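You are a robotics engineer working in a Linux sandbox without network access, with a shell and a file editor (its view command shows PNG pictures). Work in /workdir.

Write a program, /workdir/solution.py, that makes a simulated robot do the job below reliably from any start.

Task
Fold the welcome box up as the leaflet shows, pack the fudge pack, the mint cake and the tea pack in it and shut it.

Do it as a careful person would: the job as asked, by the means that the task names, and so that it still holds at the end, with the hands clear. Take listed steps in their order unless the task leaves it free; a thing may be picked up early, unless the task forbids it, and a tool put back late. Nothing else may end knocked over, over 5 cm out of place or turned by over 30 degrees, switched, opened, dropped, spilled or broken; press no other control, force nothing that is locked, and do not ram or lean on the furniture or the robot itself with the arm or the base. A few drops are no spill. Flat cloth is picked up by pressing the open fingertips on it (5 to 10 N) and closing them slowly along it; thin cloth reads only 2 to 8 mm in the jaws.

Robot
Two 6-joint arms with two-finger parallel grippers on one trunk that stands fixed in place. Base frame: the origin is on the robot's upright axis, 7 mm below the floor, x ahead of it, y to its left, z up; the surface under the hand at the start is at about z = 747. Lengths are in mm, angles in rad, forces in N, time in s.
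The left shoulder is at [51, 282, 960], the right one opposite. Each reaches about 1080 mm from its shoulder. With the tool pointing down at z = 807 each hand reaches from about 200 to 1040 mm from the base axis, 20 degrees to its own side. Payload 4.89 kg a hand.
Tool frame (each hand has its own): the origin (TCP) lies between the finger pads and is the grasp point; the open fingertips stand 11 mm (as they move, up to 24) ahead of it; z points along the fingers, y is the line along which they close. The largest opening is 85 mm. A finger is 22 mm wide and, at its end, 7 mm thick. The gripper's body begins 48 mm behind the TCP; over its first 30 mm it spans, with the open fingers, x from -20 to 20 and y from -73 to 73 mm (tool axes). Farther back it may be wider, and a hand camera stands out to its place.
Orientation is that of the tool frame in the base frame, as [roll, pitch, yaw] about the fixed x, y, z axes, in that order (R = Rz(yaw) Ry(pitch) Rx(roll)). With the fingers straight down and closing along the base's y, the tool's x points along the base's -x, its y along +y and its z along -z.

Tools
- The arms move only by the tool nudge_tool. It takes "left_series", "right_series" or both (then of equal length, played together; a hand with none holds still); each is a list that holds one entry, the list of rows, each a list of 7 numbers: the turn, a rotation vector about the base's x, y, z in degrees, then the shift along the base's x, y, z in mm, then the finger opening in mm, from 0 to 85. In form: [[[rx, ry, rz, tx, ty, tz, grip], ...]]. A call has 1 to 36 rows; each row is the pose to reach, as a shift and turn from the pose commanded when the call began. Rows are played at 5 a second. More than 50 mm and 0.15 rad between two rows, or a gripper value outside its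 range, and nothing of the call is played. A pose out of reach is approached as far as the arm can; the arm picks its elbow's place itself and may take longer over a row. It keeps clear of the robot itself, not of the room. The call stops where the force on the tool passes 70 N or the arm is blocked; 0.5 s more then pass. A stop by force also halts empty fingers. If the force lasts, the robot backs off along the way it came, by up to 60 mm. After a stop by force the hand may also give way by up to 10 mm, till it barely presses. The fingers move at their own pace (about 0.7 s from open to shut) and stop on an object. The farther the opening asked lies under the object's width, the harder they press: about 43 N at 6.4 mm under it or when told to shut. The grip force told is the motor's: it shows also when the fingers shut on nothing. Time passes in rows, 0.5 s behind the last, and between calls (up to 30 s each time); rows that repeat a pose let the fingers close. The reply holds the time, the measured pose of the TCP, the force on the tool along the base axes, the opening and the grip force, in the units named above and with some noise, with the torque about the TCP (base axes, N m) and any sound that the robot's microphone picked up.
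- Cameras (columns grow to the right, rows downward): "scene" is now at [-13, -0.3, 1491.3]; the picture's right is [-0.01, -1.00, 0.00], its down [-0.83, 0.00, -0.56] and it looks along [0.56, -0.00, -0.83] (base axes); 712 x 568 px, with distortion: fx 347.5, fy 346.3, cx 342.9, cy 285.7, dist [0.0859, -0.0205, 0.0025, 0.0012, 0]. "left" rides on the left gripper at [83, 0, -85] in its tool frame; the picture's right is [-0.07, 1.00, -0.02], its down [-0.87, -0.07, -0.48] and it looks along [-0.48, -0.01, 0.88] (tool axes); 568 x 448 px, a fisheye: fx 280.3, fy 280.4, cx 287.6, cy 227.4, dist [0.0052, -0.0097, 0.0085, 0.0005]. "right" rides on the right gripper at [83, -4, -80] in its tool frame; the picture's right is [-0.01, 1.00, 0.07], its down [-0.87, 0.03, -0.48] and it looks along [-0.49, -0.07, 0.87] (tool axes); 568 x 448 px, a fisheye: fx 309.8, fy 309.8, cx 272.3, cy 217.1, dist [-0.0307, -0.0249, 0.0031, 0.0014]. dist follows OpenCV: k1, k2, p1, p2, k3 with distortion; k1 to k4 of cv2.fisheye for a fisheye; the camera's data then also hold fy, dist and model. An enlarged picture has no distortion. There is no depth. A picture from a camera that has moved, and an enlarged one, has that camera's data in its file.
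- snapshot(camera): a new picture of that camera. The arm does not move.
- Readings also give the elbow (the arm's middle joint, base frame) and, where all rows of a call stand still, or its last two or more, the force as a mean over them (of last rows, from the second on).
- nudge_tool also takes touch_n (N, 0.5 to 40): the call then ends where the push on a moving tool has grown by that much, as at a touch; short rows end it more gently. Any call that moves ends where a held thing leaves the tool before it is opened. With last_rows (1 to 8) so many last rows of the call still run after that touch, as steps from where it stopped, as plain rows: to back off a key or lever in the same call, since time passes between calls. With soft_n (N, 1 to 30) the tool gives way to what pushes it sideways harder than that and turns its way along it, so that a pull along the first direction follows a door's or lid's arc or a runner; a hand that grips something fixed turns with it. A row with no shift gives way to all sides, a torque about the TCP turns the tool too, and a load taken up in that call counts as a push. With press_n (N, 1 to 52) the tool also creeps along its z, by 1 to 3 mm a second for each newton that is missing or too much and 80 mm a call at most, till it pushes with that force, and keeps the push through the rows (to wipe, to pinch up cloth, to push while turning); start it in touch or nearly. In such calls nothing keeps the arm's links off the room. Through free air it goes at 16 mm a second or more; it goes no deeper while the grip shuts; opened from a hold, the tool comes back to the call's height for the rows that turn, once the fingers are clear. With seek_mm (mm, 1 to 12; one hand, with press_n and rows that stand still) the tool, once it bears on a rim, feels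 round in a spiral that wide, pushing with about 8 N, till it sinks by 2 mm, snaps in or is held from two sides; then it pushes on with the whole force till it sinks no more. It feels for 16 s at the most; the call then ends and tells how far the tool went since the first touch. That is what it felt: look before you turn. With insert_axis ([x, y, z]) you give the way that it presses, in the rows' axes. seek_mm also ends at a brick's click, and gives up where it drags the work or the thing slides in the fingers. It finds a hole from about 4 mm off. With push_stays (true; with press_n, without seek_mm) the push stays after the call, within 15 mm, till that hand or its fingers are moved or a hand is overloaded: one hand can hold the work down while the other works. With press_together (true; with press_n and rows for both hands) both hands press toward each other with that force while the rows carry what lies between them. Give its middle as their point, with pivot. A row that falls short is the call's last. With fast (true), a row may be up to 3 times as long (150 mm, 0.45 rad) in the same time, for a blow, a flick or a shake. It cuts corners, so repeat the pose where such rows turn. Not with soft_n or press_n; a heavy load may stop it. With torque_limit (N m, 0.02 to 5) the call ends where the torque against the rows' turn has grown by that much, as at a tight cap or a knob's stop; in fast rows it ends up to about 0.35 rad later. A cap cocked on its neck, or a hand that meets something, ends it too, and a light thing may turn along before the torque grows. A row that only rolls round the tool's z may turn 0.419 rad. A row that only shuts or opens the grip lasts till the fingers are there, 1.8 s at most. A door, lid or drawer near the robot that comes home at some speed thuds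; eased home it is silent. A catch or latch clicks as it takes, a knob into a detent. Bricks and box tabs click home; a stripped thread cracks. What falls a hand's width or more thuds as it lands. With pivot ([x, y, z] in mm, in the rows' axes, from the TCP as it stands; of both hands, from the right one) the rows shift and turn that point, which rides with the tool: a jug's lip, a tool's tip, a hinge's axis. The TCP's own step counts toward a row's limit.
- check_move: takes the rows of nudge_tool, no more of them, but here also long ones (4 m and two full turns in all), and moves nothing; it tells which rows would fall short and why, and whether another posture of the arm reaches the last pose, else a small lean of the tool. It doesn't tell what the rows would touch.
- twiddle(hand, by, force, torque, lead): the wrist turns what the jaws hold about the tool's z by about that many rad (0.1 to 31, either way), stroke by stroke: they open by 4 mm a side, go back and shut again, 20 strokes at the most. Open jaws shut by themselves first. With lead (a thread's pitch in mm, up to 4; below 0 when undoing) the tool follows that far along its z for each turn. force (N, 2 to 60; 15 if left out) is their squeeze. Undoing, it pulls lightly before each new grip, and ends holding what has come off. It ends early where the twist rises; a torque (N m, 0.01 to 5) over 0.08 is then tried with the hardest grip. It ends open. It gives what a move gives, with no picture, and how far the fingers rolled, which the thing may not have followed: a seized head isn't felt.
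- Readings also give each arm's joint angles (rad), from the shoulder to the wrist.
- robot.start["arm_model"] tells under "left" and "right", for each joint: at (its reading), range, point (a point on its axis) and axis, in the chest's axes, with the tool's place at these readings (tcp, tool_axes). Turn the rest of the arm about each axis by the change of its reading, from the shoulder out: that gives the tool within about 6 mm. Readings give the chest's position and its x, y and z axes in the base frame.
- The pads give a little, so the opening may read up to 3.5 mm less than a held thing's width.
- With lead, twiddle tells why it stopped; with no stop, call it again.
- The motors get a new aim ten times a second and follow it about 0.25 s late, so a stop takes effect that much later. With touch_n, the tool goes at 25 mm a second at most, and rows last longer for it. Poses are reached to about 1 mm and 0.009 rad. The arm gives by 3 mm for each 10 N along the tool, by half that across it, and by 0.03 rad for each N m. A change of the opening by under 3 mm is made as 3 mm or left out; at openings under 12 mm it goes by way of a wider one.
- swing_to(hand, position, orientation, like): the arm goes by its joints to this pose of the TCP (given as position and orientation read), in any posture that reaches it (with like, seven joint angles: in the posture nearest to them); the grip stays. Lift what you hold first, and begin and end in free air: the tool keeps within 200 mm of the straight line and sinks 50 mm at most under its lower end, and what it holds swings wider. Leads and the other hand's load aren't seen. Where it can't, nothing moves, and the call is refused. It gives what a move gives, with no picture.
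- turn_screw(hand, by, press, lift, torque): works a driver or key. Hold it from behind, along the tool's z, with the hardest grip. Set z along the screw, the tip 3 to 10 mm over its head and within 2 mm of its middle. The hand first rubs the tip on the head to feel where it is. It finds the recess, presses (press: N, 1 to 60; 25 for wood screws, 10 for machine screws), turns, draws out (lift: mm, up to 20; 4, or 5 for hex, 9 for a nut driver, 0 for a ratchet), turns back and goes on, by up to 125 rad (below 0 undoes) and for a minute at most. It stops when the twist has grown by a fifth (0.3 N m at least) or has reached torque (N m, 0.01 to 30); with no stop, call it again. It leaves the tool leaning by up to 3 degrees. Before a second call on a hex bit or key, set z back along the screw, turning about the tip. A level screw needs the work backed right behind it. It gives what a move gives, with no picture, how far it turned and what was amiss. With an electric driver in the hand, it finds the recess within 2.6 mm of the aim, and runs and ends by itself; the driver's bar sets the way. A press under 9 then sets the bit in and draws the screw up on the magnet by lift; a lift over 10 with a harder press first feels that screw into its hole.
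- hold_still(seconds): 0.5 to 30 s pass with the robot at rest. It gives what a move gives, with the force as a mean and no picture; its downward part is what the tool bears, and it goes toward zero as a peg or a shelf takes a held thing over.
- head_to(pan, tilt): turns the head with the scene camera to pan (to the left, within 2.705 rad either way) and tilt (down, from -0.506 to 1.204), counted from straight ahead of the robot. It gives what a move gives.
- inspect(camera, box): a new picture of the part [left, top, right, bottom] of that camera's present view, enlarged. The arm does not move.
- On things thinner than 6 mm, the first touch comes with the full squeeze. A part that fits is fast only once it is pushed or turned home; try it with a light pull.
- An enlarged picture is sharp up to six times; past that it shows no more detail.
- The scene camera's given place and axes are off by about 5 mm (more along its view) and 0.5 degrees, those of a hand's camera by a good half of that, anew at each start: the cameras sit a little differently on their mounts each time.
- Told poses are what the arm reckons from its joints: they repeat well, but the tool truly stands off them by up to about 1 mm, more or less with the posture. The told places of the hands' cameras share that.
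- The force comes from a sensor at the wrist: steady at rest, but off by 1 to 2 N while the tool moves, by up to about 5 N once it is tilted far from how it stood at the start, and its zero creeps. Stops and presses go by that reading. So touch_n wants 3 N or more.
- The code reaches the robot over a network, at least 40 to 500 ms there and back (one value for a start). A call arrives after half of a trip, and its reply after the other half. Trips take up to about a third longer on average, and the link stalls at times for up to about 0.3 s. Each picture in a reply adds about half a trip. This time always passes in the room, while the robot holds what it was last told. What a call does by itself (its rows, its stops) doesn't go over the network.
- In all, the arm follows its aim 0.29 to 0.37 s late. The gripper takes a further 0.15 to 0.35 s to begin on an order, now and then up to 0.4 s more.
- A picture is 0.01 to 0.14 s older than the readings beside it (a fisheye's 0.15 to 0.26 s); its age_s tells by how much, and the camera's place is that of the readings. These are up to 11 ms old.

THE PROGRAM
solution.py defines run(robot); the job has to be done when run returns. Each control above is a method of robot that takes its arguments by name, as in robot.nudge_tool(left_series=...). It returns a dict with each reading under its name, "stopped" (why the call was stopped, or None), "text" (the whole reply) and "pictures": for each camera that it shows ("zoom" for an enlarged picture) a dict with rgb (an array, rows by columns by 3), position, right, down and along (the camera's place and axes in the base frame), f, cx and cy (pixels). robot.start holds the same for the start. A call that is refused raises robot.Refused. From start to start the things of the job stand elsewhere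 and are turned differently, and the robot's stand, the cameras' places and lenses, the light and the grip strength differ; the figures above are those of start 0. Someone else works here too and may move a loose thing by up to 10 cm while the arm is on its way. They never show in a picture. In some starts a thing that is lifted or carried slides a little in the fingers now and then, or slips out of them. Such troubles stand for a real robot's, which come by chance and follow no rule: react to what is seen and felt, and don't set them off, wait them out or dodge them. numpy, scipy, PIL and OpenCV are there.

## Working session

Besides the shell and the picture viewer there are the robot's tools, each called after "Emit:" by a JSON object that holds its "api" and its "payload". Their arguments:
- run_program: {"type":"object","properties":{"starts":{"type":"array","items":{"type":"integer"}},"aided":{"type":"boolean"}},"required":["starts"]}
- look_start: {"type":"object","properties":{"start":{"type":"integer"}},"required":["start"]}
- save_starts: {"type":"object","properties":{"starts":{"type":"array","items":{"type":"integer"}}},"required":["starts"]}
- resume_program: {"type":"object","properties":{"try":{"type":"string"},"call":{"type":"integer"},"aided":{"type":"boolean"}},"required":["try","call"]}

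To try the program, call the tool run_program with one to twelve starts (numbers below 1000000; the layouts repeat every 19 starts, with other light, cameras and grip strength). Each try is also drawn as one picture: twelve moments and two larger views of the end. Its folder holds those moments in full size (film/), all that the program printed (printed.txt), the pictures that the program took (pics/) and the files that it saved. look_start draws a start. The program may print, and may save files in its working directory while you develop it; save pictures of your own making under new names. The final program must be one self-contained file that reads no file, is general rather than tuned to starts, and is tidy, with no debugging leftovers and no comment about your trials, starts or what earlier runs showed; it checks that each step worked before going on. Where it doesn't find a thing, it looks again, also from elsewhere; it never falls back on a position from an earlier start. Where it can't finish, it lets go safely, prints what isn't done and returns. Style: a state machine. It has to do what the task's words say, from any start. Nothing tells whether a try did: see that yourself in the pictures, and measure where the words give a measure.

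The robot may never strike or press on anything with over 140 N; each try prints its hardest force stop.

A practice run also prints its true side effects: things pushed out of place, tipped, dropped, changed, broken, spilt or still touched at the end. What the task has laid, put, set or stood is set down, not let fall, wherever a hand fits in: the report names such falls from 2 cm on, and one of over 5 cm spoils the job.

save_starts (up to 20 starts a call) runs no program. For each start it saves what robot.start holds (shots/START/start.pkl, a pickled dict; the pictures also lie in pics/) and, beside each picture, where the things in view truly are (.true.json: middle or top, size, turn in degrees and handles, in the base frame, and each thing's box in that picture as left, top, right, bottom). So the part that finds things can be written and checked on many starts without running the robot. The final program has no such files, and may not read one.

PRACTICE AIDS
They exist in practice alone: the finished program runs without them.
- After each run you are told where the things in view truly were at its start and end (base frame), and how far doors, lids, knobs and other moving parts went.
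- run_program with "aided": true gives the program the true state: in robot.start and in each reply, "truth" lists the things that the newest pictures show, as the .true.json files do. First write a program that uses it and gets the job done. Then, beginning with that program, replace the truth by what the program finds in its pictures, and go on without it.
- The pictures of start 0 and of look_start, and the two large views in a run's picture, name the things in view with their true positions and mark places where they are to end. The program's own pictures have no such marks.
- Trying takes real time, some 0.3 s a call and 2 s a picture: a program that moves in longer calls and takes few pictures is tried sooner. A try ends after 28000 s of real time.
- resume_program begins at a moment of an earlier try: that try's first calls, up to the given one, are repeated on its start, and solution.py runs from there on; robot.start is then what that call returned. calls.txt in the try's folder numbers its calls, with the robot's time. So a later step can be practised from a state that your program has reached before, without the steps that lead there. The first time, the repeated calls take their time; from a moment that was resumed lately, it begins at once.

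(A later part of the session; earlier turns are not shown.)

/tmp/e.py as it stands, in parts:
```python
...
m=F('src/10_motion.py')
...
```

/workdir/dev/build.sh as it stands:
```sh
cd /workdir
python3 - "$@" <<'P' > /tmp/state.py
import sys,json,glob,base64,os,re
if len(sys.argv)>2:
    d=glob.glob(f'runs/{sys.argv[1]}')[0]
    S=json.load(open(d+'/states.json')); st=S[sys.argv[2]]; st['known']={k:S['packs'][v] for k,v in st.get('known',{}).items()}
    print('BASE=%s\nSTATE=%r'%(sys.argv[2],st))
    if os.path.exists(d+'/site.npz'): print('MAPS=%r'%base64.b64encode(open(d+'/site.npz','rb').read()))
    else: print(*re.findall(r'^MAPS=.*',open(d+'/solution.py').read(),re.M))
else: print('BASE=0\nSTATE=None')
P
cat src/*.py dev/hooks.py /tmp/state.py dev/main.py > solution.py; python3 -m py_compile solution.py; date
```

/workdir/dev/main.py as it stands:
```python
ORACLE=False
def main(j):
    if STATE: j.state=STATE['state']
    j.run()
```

Emit:
{"api": "run_program", "payload": {"starts": [190,191,192,193]}}

```text
start 190: the program ran to its end; ended at 806 s after 321 calls; force stops 0; side effects: none; picture: runs/075_start190/film.png
truly, at the start (base frame, mm): welcome box middle [429.0, -17.0, 749.0], turned -107.0 degrees; fudge pack middle [436.0, 345.0, 758.0], turned -34.0 degrees; welcome box inside top [433.0, -18.0, 750.0], turned -107.0 degrees; mint cake middle [633.0, -325.0, 755.0], turned 140.0 degrees; tea pack middle [504.0, -368.0, 759.0], turned 72.0 degrees; welcome box left back ear middle [557.0, 78.0, 749.0], turned to 0.0 degrees (shut 90.0, open 0.0); welcome box left wall top middle [479.0, 145.0, 749.0], turned to 0.0 degrees (shut 90.0, open 0.0); welcome box left inner wall middle [489.0, 178.0, 749.0], turned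 to 0.0 degrees (shut 90.0, open 0.0); welcome box left outer wall middle [469.0, 112.0, 749.0], turned to 0.0 degrees (shut 90.0, open 0.0); welcome box right lid wing middle [577.0, -184.0, 749.0], turned to 0.0 degrees (shut 90.0, open 0.0); welcome box left lid wing middle [645.0, 37.0, 749.0], turned to 0.0 degrees (shut 90.0, open 0.0); welcome box left front ear middle [377.0, 134.0, 749.0], turned to -0.0 degrees (shut 90.0, open 0.0); welcome box back wall middle [520.0, -45.0, 749.0], turned to -0.0 degrees (shut 90.0, open 0.0); welcome box lid middle [610.0, -73.0, 749.0], turned to -0.0 degrees (shut 90.0, open 0.0); welcome box right back ear middle [481.0, -168.0, 749.0], turned to 0.0 degrees (shut 90.0, open 0.0); welcome box tuck flap middle [696.0, -100.0, 749.0], turned to -0.0 degrees (shut 90.0, open 0.0)
truly, at the end (base frame, mm): welcome box middle [572.0, 19.0, 749.0], turned -89.0 degrees; fudge pack middle [572.0, 84.0, 761.0], turned 2.0 degrees; mint cake middle [574.0, -43.0, 758.0], turned -175.0 degrees; tea pack middle [570.0, 19.0, 762.0], turned 1.0 degrees; welcome box left wall top middle [571.0, 119.0, 812.0], turned to 85.3 degrees (shut 90.0, open 0.0); welcome box left front ear middle [535.0, 119.0, 779.0], turned to 89.6 degrees (shut 90.0, open 0.0); welcome box left outer wall middle [571.0, 123.0, 781.0], turned to 89.6 degrees (shut 90.0, open 0.0); welcome box left lid wing middle [570.0, 111.0, 787.0], turned to 89.0 degrees (shut 90.0, open 0.0); welcome box left inner wall middle [571.0, 115.0, 781.0], turned to 94.1 degrees (shut 90.0, open 0.0); welcome box right wall top middle [573.0, -81.0, 812.0], turned to 85.0 degrees (shut 90.0, open 0.0); welcome box right front ear middle [538.0, -81.0, 779.0], turned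 to 89.6 degrees (shut 90.0, open 0.0)
truly, parts that move: welcome box left back ear turns from 90 (shut) to 0 (open) degrees: 0 at the start, -29.5 to 157.8 on the way, 89.6 at the end; welcome box left wall top turns from 90 (shut) to 0 (open) degrees: 0 at the start, -0.1 to 99.3 on the way, 85.3 at the end; welcome box left inner wall turns from 90 (shut) to 0 (open) degrees: 0 at the start, 0 to 107.9 on the way, 94.1 at the end; welcome box left outer wall turns from 90 (shut) to 0 (open) degrees: 0 at the start, 0 to 90.4 on the way, 89.6 at the end; welcome box right lid wing turns from 90 (shut) to 0 (open) degrees: 0 at the start, 0 to 95.8 on the way, 89 at the end; welcome box left lid wing turns from 90 (shut) to 0 (open) degrees: 0 at the start, -1.9 to 96.9 on the way, 89 at the end; welcome box left front ear turns from 90 (shut) to 0 (open) degrees: -0 at the start, -38.9 to 164.9 on the way, 89.6 at the end; welcome box back wall turns from 90 (shut) to 0 (open) degrees: -0 at the start, -0 to 148.4 on the way, 91.2 at the end
The box is folded, packed and shut.

start 191: the program ran to its end; ended at 779 s after 338 calls; force stops 0; side effects: none; picture: runs/075_start191/film.png
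truly, at the start (base frame, mm): welcome box middle [415.0, 42.0, 741.0], turned -80.0 degrees; fudge pack middle [425.0, 425.0, 750.0], turned -46.0 degrees; welcome box inside top [419.0, 43.0, 743.0], turned -80.0 degrees; mint cake middle [370.0, -320.0, 749.0], turned 92.0 degrees; tea pack middle [563.0, -183.0, 752.0], turned -88.0 degrees; welcome box left lid wing middle [583.0, 189.0, 741.0], turned to 0.0 degrees (shut 90.0, open 0.0); welcome box left back ear middle [485.0, 185.0, 741.0], turned to 0.0 degrees (shut 90.0, open 0.0); welcome box lid middle [601.0, 75.0, 741.0], turned to -0.0 degrees (shut 90.0, open 0.0); welcome box tuck flap middle [690.0, 90.0, 741.0], turned to -0.0 degrees (shut 90.0, open 0.0); welcome box back wall middle [509.0, 59.0, 741.0], turned to -0.0 degrees (shut 90.0, open 0.0); welcome box left outer wall middle [391.0, 175.0, 741.0], turned to 0.0 degrees (shut 90.0, open 0.0); welcome box left wall top middle [385.0, 209.0, 741.0], turned to 0.0 degrees (shut 90.0, open 0.0); welcome box left inner wall middle [380.0, 243.0, 741.0], turned to 0.0 degrees (shut 90.0, open 0.0); box leaflet middle [837.0, 58.0, 873.0], turned -88.0 degrees; welcome box right back ear middle [530.0, -68.0, 741.0], turned to 0.0 degrees (shut 90.0, open 0.0); welcome box right inner wall middle [450.0, -159.0, 741.0], turned to 0.0 degrees (shut 90.0, open 0.0)
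truly, at the end (base frame, mm): welcome box middle [550.0, 4.0, 741.0], turned -91.0 degrees; fudge pack middle [550.0, 66.0, 753.0], turned 1.0 degrees; tea pack middle [550.0, 4.0, 755.0], turned -1.0 degrees; welcome box left wall top middle [551.0, 104.0, 805.0], turned to 86.1 degrees (shut 90.0, open 0.0); welcome box right wall top middle [549.0, -96.0, 805.0], turned to 83.3 degrees (shut 90.0, open 0.0); welcome box left front ear middle [515.0, 104.0, 772.0], turned to 89.6 degrees (shut 90.0, open 0.0); welcome box right front ear middle [513.0, -96.0, 772.0], turned to 89.6 degrees (shut 90.0, open 0.0); welcome box left outer wall middle [551.0, 107.0, 773.0], turned to 89.6 degrees (shut 90.0, open 0.0); welcome box left lid wing middle [550.0, 96.0, 780.0], turned to 89.0 degrees (shut 90.0, open 0.0); welcome box left inner wall middle [551.0, 100.0, 774.0], turned to 93.2 degrees (shut 90.0, open 0.0); welcome box right outer wall middle [549.0, -100.0, 773.0], turned to 89.6 degrees (shut 90.0, open 0.0); welcome box right lid wing middle [549.0, -89.0, 780.0], turned to 89.0 degrees (shut 90.0, open 0.0); welcome box right inner wall middle [549.0, -93.0, 774.0], turned to 96.0 degrees (shut 90.0, open 0.0)
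truly, parts that move: welcome box left lid wing turns from 90 (shut) to 0 (open) degrees: 0 at the start, 0 to 96.3 on the way, 89 at the end; welcome box left back ear turns from 90 (shut) to 0 (open) degrees: 0 at the start, -30.1 to 157.2 on the way, 89.6 at the end; welcome box lid turns from 90 (shut) to 0 (open) degrees: -0 at the start, -24.3 to 89.8 on the way, 89.8 at the end; welcome box tuck flap turns from 90 (shut) to 0 (open) degrees: -0 at the start, -3.7 to 109.4 on the way, 89.9 at the end; welcome box back wall turns from 90 (shut) to 0 (open) degrees: -0 at the start, -0 to 148.6 on the way, 91.2 at the end; welcome box left outer wall turns from 90 (shut) to 0 (open) degrees: 0 at the start, 0 to 90.4 on the way, 89.6 at the end; welcome box left wall top turns from 90 (shut) to 0 (open) degrees: 0 at the start, -0.1 to 99.3 on the way, 86.1 at the end; welcome box left inner wall turns from 90 (shut) to 0 (open) degrees: 0 at the start, 0 to 109.1 on the way, 93.2 at the end
The box is folded, packed and shut.

start 192: the program ran to its end; ended at 772 s after 347 calls; force stops 0; side effects: none; picture: runs/075_start192/film.png
truly, at the start (base frame, mm): welcome box middle [415.0, 37.0, 741.0], turned -70.0 degrees; fudge pack middle [492.0, 381.0, 751.0], turned -27.0 degrees; welcome box inside top [419.0, 39.0, 743.0], turned -70.0 degrees; mint cake middle [639.0, -301.0, 748.0], turned -58.0 degrees; tea pack middle [400.0, -251.0, 751.0], turned -123.0 degrees; welcome box left lid wing middle [554.0, 211.0, 741.0], turned to 0.0 degrees (shut 90.0, open 0.0); welcome box left back ear middle [459.0, 190.0, 741.0], turned to 0.0 degrees (shut 90.0, open 0.0); welcome box lid middle [593.0, 102.0, 741.0], turned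 to 0.0 degrees (shut 90.0, open 0.0); welcome box tuck flap middle [678.0, 133.0, 741.0], turned to -0.0 degrees (shut 90.0, open 0.0); welcome box right inner wall middle [485.0, -155.0, 741.0], turned to 0.0 degrees (shut 90.0, open 0.0); welcome box back wall middle [505.0, 70.0, 741.0], turned to -0.0 degrees (shut 90.0, open 0.0); welcome box right wall top middle [473.0, -122.0, 741.0], turned to 0.0 degrees (shut 90.0, open 0.0); welcome box left outer wall middle [368.0, 164.0, 741.0], turned to 0.0 degrees (shut 90.0, open 0.0); welcome box right back ear middle [547.0, -51.0, 741.0], turned to 0.0 degrees (shut 90.0, open 0.0); welcome box left wall top middle [356.0, 197.0, 741.0], turned to 0.0 degrees (shut 90.0, open 0.0); welcome box right outer wall middle [461.0, -90.0, 741.0], turned to 0.0 degrees (shut 90.0, open 0.0)
truly, at the end (base frame, mm): welcome box middle [561.0, 38.0, 741.0], turned -84.0 degrees; fudge pack middle [555.0, 98.0, 754.0], turned 7.0 degrees; mint cake middle [568.0, -23.0, 751.0], turned 10.0 degrees; welcome box left wall top middle [551.0, 137.0, 804.0], turned to 85.7 degrees (shut 90.0, open 0.0); welcome box left front ear middle [515.0, 134.0, 772.0], turned to 89.6 degrees (shut 90.0, open 0.0); welcome box left outer wall middle [550.0, 141.0, 773.0], turned to 89.6 degrees (shut 90.0, open 0.0); welcome box left lid wing middle [551.0, 130.0, 779.0], turned to 89.0 degrees (shut 90.0, open 0.0); welcome box left inner wall middle [551.0, 134.0, 774.0], turned to 93.6 degrees (shut 90.0, open 0.0)
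truly, parts that move: welcome box left lid wing turns from 90 (shut) to 0 (open) degrees: 0 at the start, 0 to 96 on the way, 89 at the end; welcome box left back ear turns from 90 (shut) to 0 (open) degrees: 0 at the start, -27.8 to 157.3 on the way, 89.6 at the end; welcome box lid turns from 90 (shut) to 0 (open) degrees: 0 at the start, -23.2 to 89.9 on the way, 89.9 at the end; welcome box tuck flap turns from 90 (shut) to 0 (open) degrees: -0 at the start, -3.7 to 108.6 on the way, 89.7 at the end; welcome box right inner wall turns from 90 (shut) to 0 (open) degrees: 0 at the start, 0 to 110.2 on the way, 91.8 at the end; welcome box back wall turns from 90 (shut) to 0 (open) degrees: -0 at the start, -0 to 148 on the way, 91.2 at the end; welcome box right wall top turns from 90 (shut) to 0 (open) degrees: 0 at the start, -0.1 to 99.2 on the way, 87.5 at the end; welcome box left outer wall turns from 90 (shut) to 0 (open) degrees: 0 at the start, 0 to 90.4 on the way, 89.6 at the end
The box is folded, packed and shut.

start 193: the program ran to its end; ended at 895 s after 383 calls; force stops 0; side effects: none; picture: runs/075_start193/film.png
truly, at the start (base frame, mm): welcome box middle [462.0, 45.0, 739.0], turned -87.0 degrees; fudge pack middle [561.0, -283.0, 749.0], turned -162.0 degrees; welcome box inside top [466.0, 45.0, 741.0], turned -87.0 degrees; mint cake middle [542.0, 441.0, 745.0], turned 154.0 degrees; tea pack middle [738.0, -156.0, 750.0], turned 84.0 degrees; welcome box right inner wall middle [474.0, -159.0, 739.0], turned to 0.0 degrees (shut 90.0, open 0.0); welcome box right wall top middle [472.0, -125.0, 739.0], turned to 0.0 degrees (shut 90.0, open 0.0); welcome box right back ear middle [564.0, -78.0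, 739.0], turned to 0.0 degrees (shut 90.0, open 0.0); welcome box right outer wall middle [470.0, -90.0, 739.0], turned to 0.0 degrees (shut 90.0, open 0.0); welcome box left wall top middle [452.0, 214.0, 739.0], turned to 0.0 degrees (shut 90.0, open 0.0); welcome box left inner wall middle [450.0, 249.0, 739.0], turned to 0.0 degrees (shut 90.0, open 0.0); welcome box left back ear middle [548.0, 179.0, 739.0], turned to 0.0 degrees (shut 90.0, open 0.0); welcome box left outer wall middle [454.0, 180.0, 739.0], turned to 0.0 degrees (shut 90.0, open 0.0); welcome box right lid wing middle [659.0, -59.0, 739.0], turned to 0.0 degrees (shut 90.0, open 0.0); welcome box right front ear middle [375.0, -89.0, 739.0], turned to -0.0 degrees (shut 90.0, open 0.0); welcome box left lid wing middle [646.0, 171.0, 739.0], turned to 0.0 degrees (shut 90.0, open 0.0)
truly, at the end (base frame, mm): welcome box middle [572.0, 39.0, 739.0], turned -91.0 degrees; fudge pack middle [571.0, -27.0, 752.0], turned 179.0 degrees; mint cake middle [577.0, 103.0, 748.0], turned 174.0 degrees; tea pack middle [569.0, 42.0, 753.0], turned -1.0 degrees; welcome box left wall top middle [575.0, 139.0, 803.0], turned to 86.1 degrees (shut 90.0, open 0.0); welcome box left lid wing middle [570.0, 131.0, 795.0], turned to 88.7 degrees (shut 90.0, open 0.0); welcome box left front ear middle [540.0, 140.0, 769.0], turned to 89.6 degrees (shut 90.0, open 0.0); welcome box left outer wall middle [575.0, 142.0, 771.0], turned to 89.6 degrees (shut 90.0, open 0.0); welcome box left inner wall middle [575.0, 135.0, 772.0], turned to 93.2 degrees (shut 90.0, open 0.0); welcome box tuck flap middle [491.0, 41.0, 817.0], turned to 47.5 degrees (shut 90.0, open 0.0)
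truly, parts that move: welcome box right inner wall turns from 90 (shut) to 0 (open) degrees: 0 at the start, 0 to 107.5 on the way, 93.8 at the end; welcome box right wall top turns from 90 (shut) to 0 (open) degrees: 0 at the start, 0 to 98.5 on the way, 85.5 at the end; welcome box right back ear turns from 90 (shut) to 0 (open) degrees: 0 at the start, -27.4 to 158 on the way, 89.6 at the end; welcome box right outer wall turns from 90 (shut) to 0 (open) degrees: 0 at the start, 0 to 90 on the way, 89.6 at the end; welcome box left wall top turns from 90 (shut) to 0 (open) degrees: 0 at the start, -0.1 to 99.3 on the way, 86.1 at the end; welcome box left inner wall turns from 90 (shut) to 0 (open) degrees: 0 at the start, 0 to 108.6 on the way, 93.2 at the end; welcome box left back ear turns from 90 (shut) to 0 (open) degrees: 0 at the start, -27.4 to 159.8 on the way, 89.6 at the end; welcome box left outer wall turns from 90 (shut) to 0 (open) degrees: 0 at the start, 0 to 90.4 on the way, 89.6 at the end
Trouble with shutting the lid: it still is not right
Not done: shutting the lid
```

View /workdir/runs/075_start193/film.png

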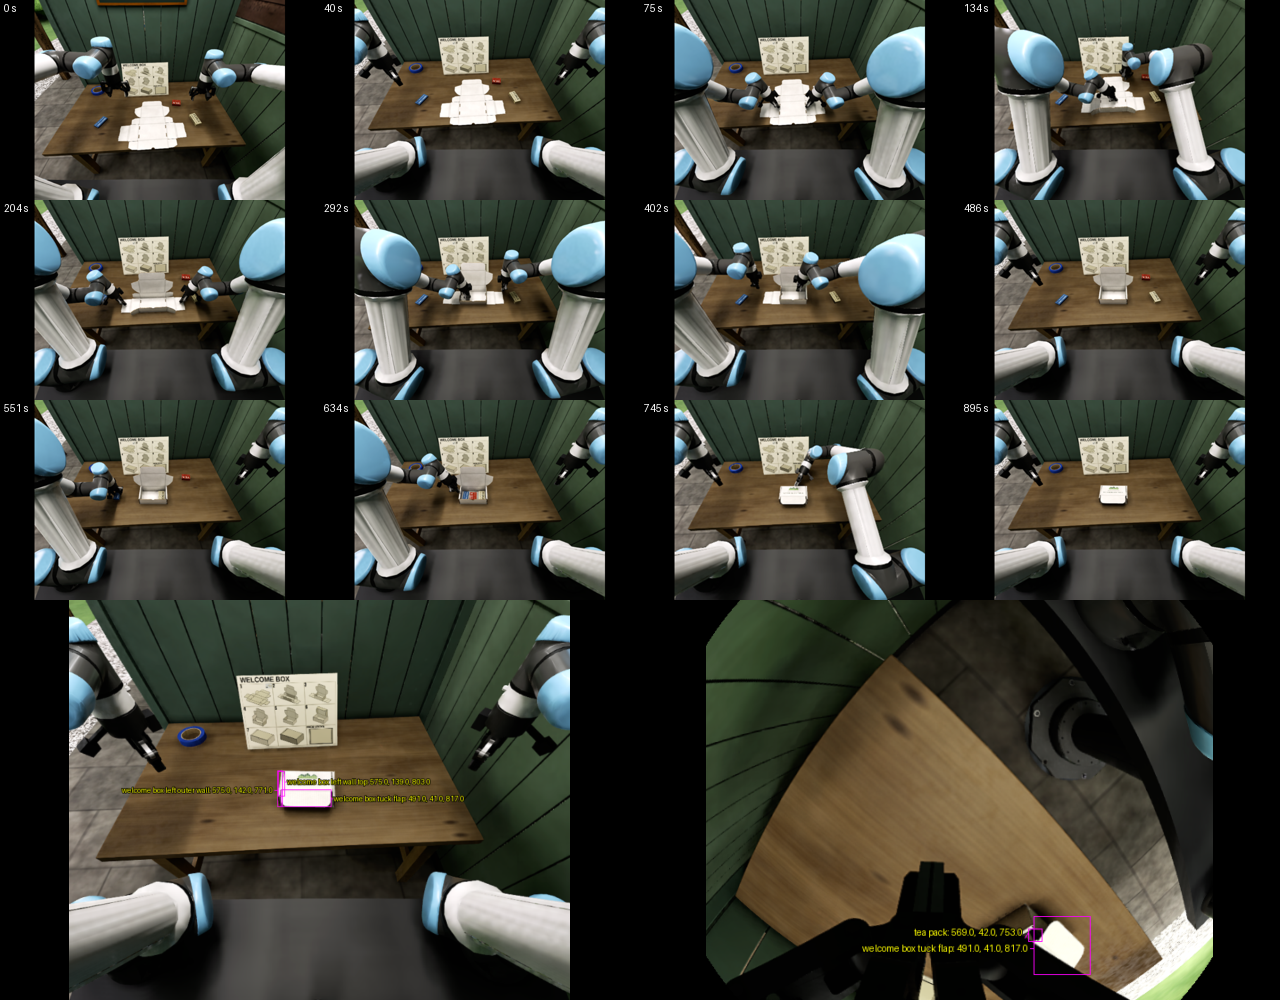

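```bash
cd /workdir && ls runs/075_start193 runs/075_start193/film; ls runs/075_start193/pics | grep png | tail -22; tail -75 runs/075_start193/calls.txt | cut -c1-200
```

```text
runs/075_start193:
calls.txt
film
film.png
pics
printed.txt
solution.py

runs/075_start193/film:
00_0s.png
01_40s.png
02_75s.png
03_134s.png
04_204s.png
05_292s.png
06_402s.png
07_486s.png
08_551s.png
09_634s.png
10_745s.png
11_895s.png
273_scene.png
277_left.png
279_left.png
284_scene.png
286_left.png
292_zoom.png
295_scene.png
302_zoom.png
303_scene.png
307_right.png
309_right.png
311_right.png
318_scene.png
320_right.png
326_zoom.png
329_scene.png
340_zoom.png
344_scene.png
369_zoom.png
388_zoom.png
406_zoom.png
424_zoom.png
309 674.4 s nudge_tool
310 676.0 s hold_still
311 679.2 s nudge_tool
312 682.8 s hold_still
313 685.1 s nudge_tool
314 690.8 s nudge_tool
315 693.5 s nudge_tool
316 694.6 s nudge_tool
317 696.1 s nudge_tool
318 699.6 s nudge_tool
319 701.7 s nudge_tool
320 704.2 s nudge_tool
321 706.1 s nudge_tool
322 709.6 s nudge_tool
323 718.1 s hold_still
324 719.0 s nudge_tool
325 722.8 s nudge_tool
326 726.2 s nudge_tool
327 728.4 s nudge_tool
328 735.0 s hold_still
329 736.3 s nudge_tool
330 740.1 s nudge_tool
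331 740.2 s inspect
332 744.6 s nudge_tool
333 746.4 s nudge_tool
334 748.4 s nudge_tool
335 752.0 s nudge_tool
336 754.1 s nudge_tool
337 756.6 s nudge_tool
338 758.5 s nudge_tool
339 761.4 s nudge_tool
340 770.0 s hold_still
341 770.9 s nudge_tool
342 774.8 s nudge_tool
343 778.1 s nudge_tool
344 780.2 s nudge_tool
345 786.8 s hold_still
346 788.1 s nudge_tool
347 791.8 s nudge_tool
348 791.8 s inspect
349 796.2 s nudge_tool
350 797.4 s nudge_tool
351 799.4 s nudge_tool
352 802.9 s nudge_tool
353 805.0 s nudge_tool
354 806.9 s nudge_tool
355 808.8 s nudge_tool
356 811.6 s nudge_tool
357 820.2 s hold_still
358 821.1 s nudge_tool
359 825.0 s nudge_tool
360 828.4 s nudge_tool
361 830.6 s nudge_tool
362 837.1 s hold_still
363 838.4 s nudge_tool
364 842.1 s nudge_tool
365 842.2 s inspect
366 846.7 s nudge_tool
367 847.8 s nudge_tool
368 849.8 s nudge_tool
369 853.3 s nudge_tool
370 856.1 s nudge_tool
371 858.0 s nudge_tool
372 859.9 s nudge_tool
373 862.8 s nudge_tool
374 871.4 s hold_still
375 872.2 s nudge_tool
376 876.0 s nudge_tool
377 879.4 s nudge_tool
378 881.5 s nudge_tool
379 888.1 s hold_still
380 889.4 s nudge_tool
381 893.1 s nudge_tool
382 893.2 s inspect
383 894.9 s nudge_tool
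```

```bash
cd /workdir && python3 -c "
import cv2,numpy as np
d='runs/075_start193/pics/'
ims=[cv2.resize(cv2.imread(d+n+'.png'),(712,568)) for n in ('326_zoom','340_zoom','369_zoom','424_zoom')]
cv2.imwrite('/tmp/m.png',np.vstack([np.hstack(ims[:2]),np.hstack(ims[2:])]))"
```

```text
(no output)
```

View /tmp/m.png

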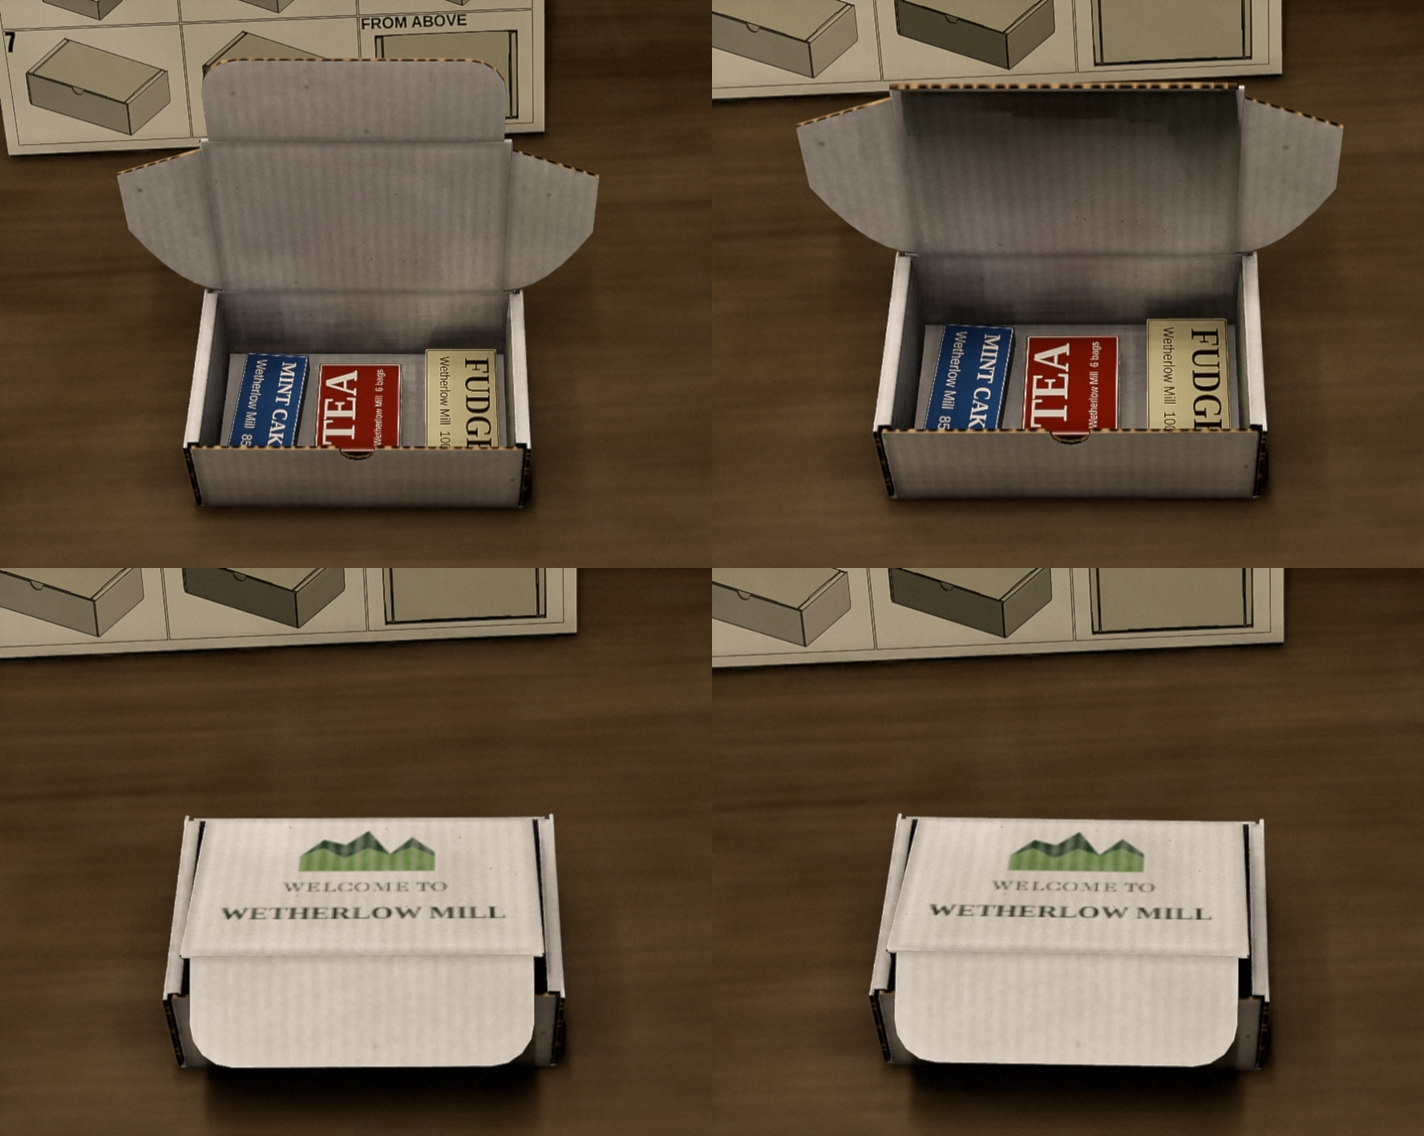

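```bash
cd /workdir; sh dev/build.sh
```

```text
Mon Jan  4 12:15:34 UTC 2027
```

Emit:
{"api": "run_program", "payload": {"starts": [193,194], "aided": true}}

```text
start 193: the program ran to its end; ended at 738 s after 330 calls; force stops 0; side effects: none; picture: runs/076_start193/film.png
truly, at the start (base frame, mm): welcome box middle [462.0, 45.0, 739.0], turned -87.0 degrees; fudge pack middle [561.0, -283.0, 749.0], turned -162.0 degrees; welcome box inside top [466.0, 45.0, 741.0], turned -87.0 degrees; mint cake middle [542.0, 441.0, 745.0], turned 154.0 degrees; tea pack middle [738.0, -156.0, 750.0], turned 84.0 degrees; welcome box right inner wall middle [474.0, -159.0, 739.0], turned to 0.0 degrees (shut 90.0, open 0.0); welcome box right wall top middle [472.0, -125.0, 739.0], turned to 0.0 degrees (shut 90.0, open 0.0); welcome box right back ear middle [564.0, -78.0, 739.0], turned to 0.0 degrees (shut 90.0, open 0.0); welcome box right outer wall middle [470.0, -90.0, 739.0], turned to 0.0 degrees (shut 90.0, open 0.0); welcome box left wall top middle [452.0, 214.0, 739.0], turned to 0.0 degrees (shut 90.0, open 0.0); welcome box left inner wall middle [450.0, 249.0, 739.0], turned to 0.0 degrees (shut 90.0, open 0.0); welcome box left back ear middle [548.0, 179.0, 739.0], turned to 0.0 degrees (shut 90.0, open 0.0); welcome box left outer wall middle [454.0, 180.0, 739.0], turned to 0.0 degrees (shut 90.0, open 0.0); welcome box right lid wing middle [659.0, -59.0, 739.0], turned to 0.0 degrees (shut 90.0, open 0.0); welcome box right front ear middle [375.0, -89.0, 739.0], turned to -0.0 degrees (shut 90.0, open 0.0); welcome box left lid wing middle [646.0, 171.0, 739.0], turned to 0.0 degrees (shut 90.0, open 0.0)
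truly, at the end (base frame, mm): welcome box middle [566.0, 38.0, 739.0], turned -90.0 degrees; fudge pack middle [566.0, -28.0, 752.0], turned 180.0 degrees; mint cake middle [569.0, 101.0, 748.0], turned 176.0 degrees; tea pack middle [566.0, 39.0, 753.0], turned 0.0 degrees; welcome box left wall top middle [566.0, 139.0, 803.0], turned to 85.6 degrees (shut 90.0, open 0.0); welcome box left front ear middle [530.0, 138.0, 770.0], turned to 89.6 degrees (shut 90.0, open 0.0); welcome box left outer wall middle [566.0, 142.0, 771.0], turned to 89.6 degrees (shut 90.0, open 0.0); welcome box left lid wing middle [565.0, 131.0, 778.0], turned to 89.0 degrees (shut 90.0, open 0.0); welcome box left inner wall middle [566.0, 135.0, 772.0], turned to 93.8 degrees (shut 90.0, open 0.0)
truly, parts that move: welcome box right inner wall turns from 90 (shut) to 0 (open) degrees: 0 at the start, 0 to 107.2 on the way, 95.2 at the end; welcome box right wall top turns from 90 (shut) to 0 (open) degrees: 0 at the start, 0 to 98.8 on the way, 84.1 at the end; welcome box right back ear turns from 90 (shut) to 0 (open) degrees: 0 at the start, -27.6 to 156.7 on the way, 89.6 at the end; welcome box right outer wall turns from 90 (shut) to 0 (open) degrees: 0 at the start, 0 to 90.2 on the way, 89.6 at the end; welcome box left wall top turns from 90 (shut) to 0 (open) degrees: 0 at the start, -0.1 to 99.1 on the way, 85.6 at the end; welcome box left inner wall turns from 90 (shut) to 0 (open) degrees: 0 at the start, 0 to 107.7 on the way, 93.8 at the end; welcome box left back ear turns from 90 (shut) to 0 (open) degrees: 0 at the start, -27.6 to 159 on the way, 89.6 at the end; welcome box left outer wall turns from 90 (shut) to 0 (open) degrees: 0 at the start, 0 to 90.4 on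 the way, 89.6 at the end

start 194: the program ran to its end; ended at 778 s after 349 calls; force stops 0; side effects: none; picture: runs/076_start194/film.png
truly, at the start (base frame, mm): welcome box middle [524.0, -20.0, 732.0], turned -80.0 degrees; fudge pack middle [486.0, 320.0, 741.0], turned -117.0 degrees; welcome box inside top [528.0, -19.0, 733.0], turned -80.0 degrees; mint cake middle [655.0, -340.0, 738.0], turned -30.0 degrees; tea pack middle [831.0, -216.0, 742.0], turned -159.0 degrees; welcome box left lid wing middle [693.0, 126.0, 732.0], turned to 0.0 degrees (shut 90.0, open 0.0); welcome box left back ear middle [596.0, 123.0, 732.0], turned to 0.0 degrees (shut 90.0, open 0.0); welcome box lid middle [711.0, 12.0, 732.0], turned to 0.0 degrees (shut 90.0, open 0.0); box leaflet middle [955.0, 146.0, 863.0], turned -72.0 degrees; welcome box tuck flap middle [800.0, 27.0, 732.0], turned to -0.0 degrees (shut 90.0, open 0.0); welcome box back wall middle [619.0, -4.0, 732.0], turned to -0.0 degrees (shut 90.0, open 0.0); welcome box left wall top middle [496.0, 148.0, 732.0], turned to 0.0 degrees (shut 90.0, open 0.0); welcome box left outer wall middle [502.0, 113.0, 732.0], turned to 0.0 degrees (shut 90.0, open 0.0); welcome box left inner wall middle [490.0, 181.0, 732.0], turned to 0.0 degrees (shut 90.0, open 0.0); welcome box right inner wall middle [558.0, -221.0, 732.0], turned to 0.0 degrees (shut 90.0, open 0.0); welcome box right back ear middle [639.0, -131.0, 732.0], turned to 0.0 degrees (shut 90.0, open 0.0)
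truly, at the end (base frame, mm): welcome box middle [570.0, -5.0, 732.0], turned -90.0 degrees; fudge pack middle [573.0, 61.0, 744.0], turned 179.0 degrees; mint cake middle [573.0, -68.0, 741.0], turned 4.0 degrees; tea pack middle [571.0, -8.0, 745.0], turned 180.0 degrees; welcome box right wall top middle [569.0, -105.0, 795.0], turned to 86.2 degrees (shut 90.0, open 0.0); welcome box left wall top middle [571.0, 95.0, 795.0], turned to 84.7 degrees (shut 90.0, open 0.0); welcome box right front ear middle [534.0, -105.0, 763.0], turned to 89.6 degrees (shut 90.0, open 0.0); welcome box left front ear middle [535.0, 96.0, 763.0], turned to 89.6 degrees (shut 90.0, open 0.0); welcome box right outer wall middle [569.0, -108.0, 764.0], turned to 89.6 degrees (shut 90.0, open 0.0); welcome box right lid wing middle [569.0, -97.0, 770.0], turned to 89.0 degrees (shut 90.0, open 0.0); welcome box right inner wall middle [569.0, -101.0, 764.0], turned to 93.1 degrees (shut 90.0, open 0.0); welcome box left outer wall middle [571.0, 99.0, 764.0], turned to 89.6 degrees (shut 90.0, open 0.0); welcome box left lid wing middle [570.0, 88.0, 770.0], turned to 89.0 degrees (shut 90.0, open 0.0); welcome box left inner wall middle [571.0, 92.0, 765.0], turned to 94.6 degrees (shut 90.0, open 0.0)
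truly, parts that move: welcome box left lid wing turns from 90 (shut) to 0 (open) degrees: 0 at the start, -2.9 to 95.9 on the way, 89 at the end; welcome box left back ear turns from 90 (shut) to 0 (open) degrees: 0 at the start, -27.8 to 159.9 on the way, 89.6 at the end; welcome box lid turns from 90 (shut) to 0 (open) degrees: 0 at the start, -23.2 to 89.9 on the way, 89.9 at the end; welcome box tuck flap turns from 90 (shut) to 0 (open) degrees: -0 at the start, -3.6 to 110 on the way, 89.7 at the end; welcome box back wall turns from 90 (shut) to 0 (open) degrees: -0 at the start, -0 to 147.9 on the way, 91.1 at the end; welcome box left wall top turns from 90 (shut) to 0 (open) degrees: 0 at the start, -0.1 to 99.3 on the way, 84.7 at the end; welcome box left outer wall turns from 90 (shut) to 0 (open) degrees: 0 at the start, 0 to 90.4 on the way, 89.6 at the end; welcome box left inner wall turns from 90 (shut) to 0 (open) degrees: 0 at the start, 0 to 103.7 on the way, 94.6 at the end
```

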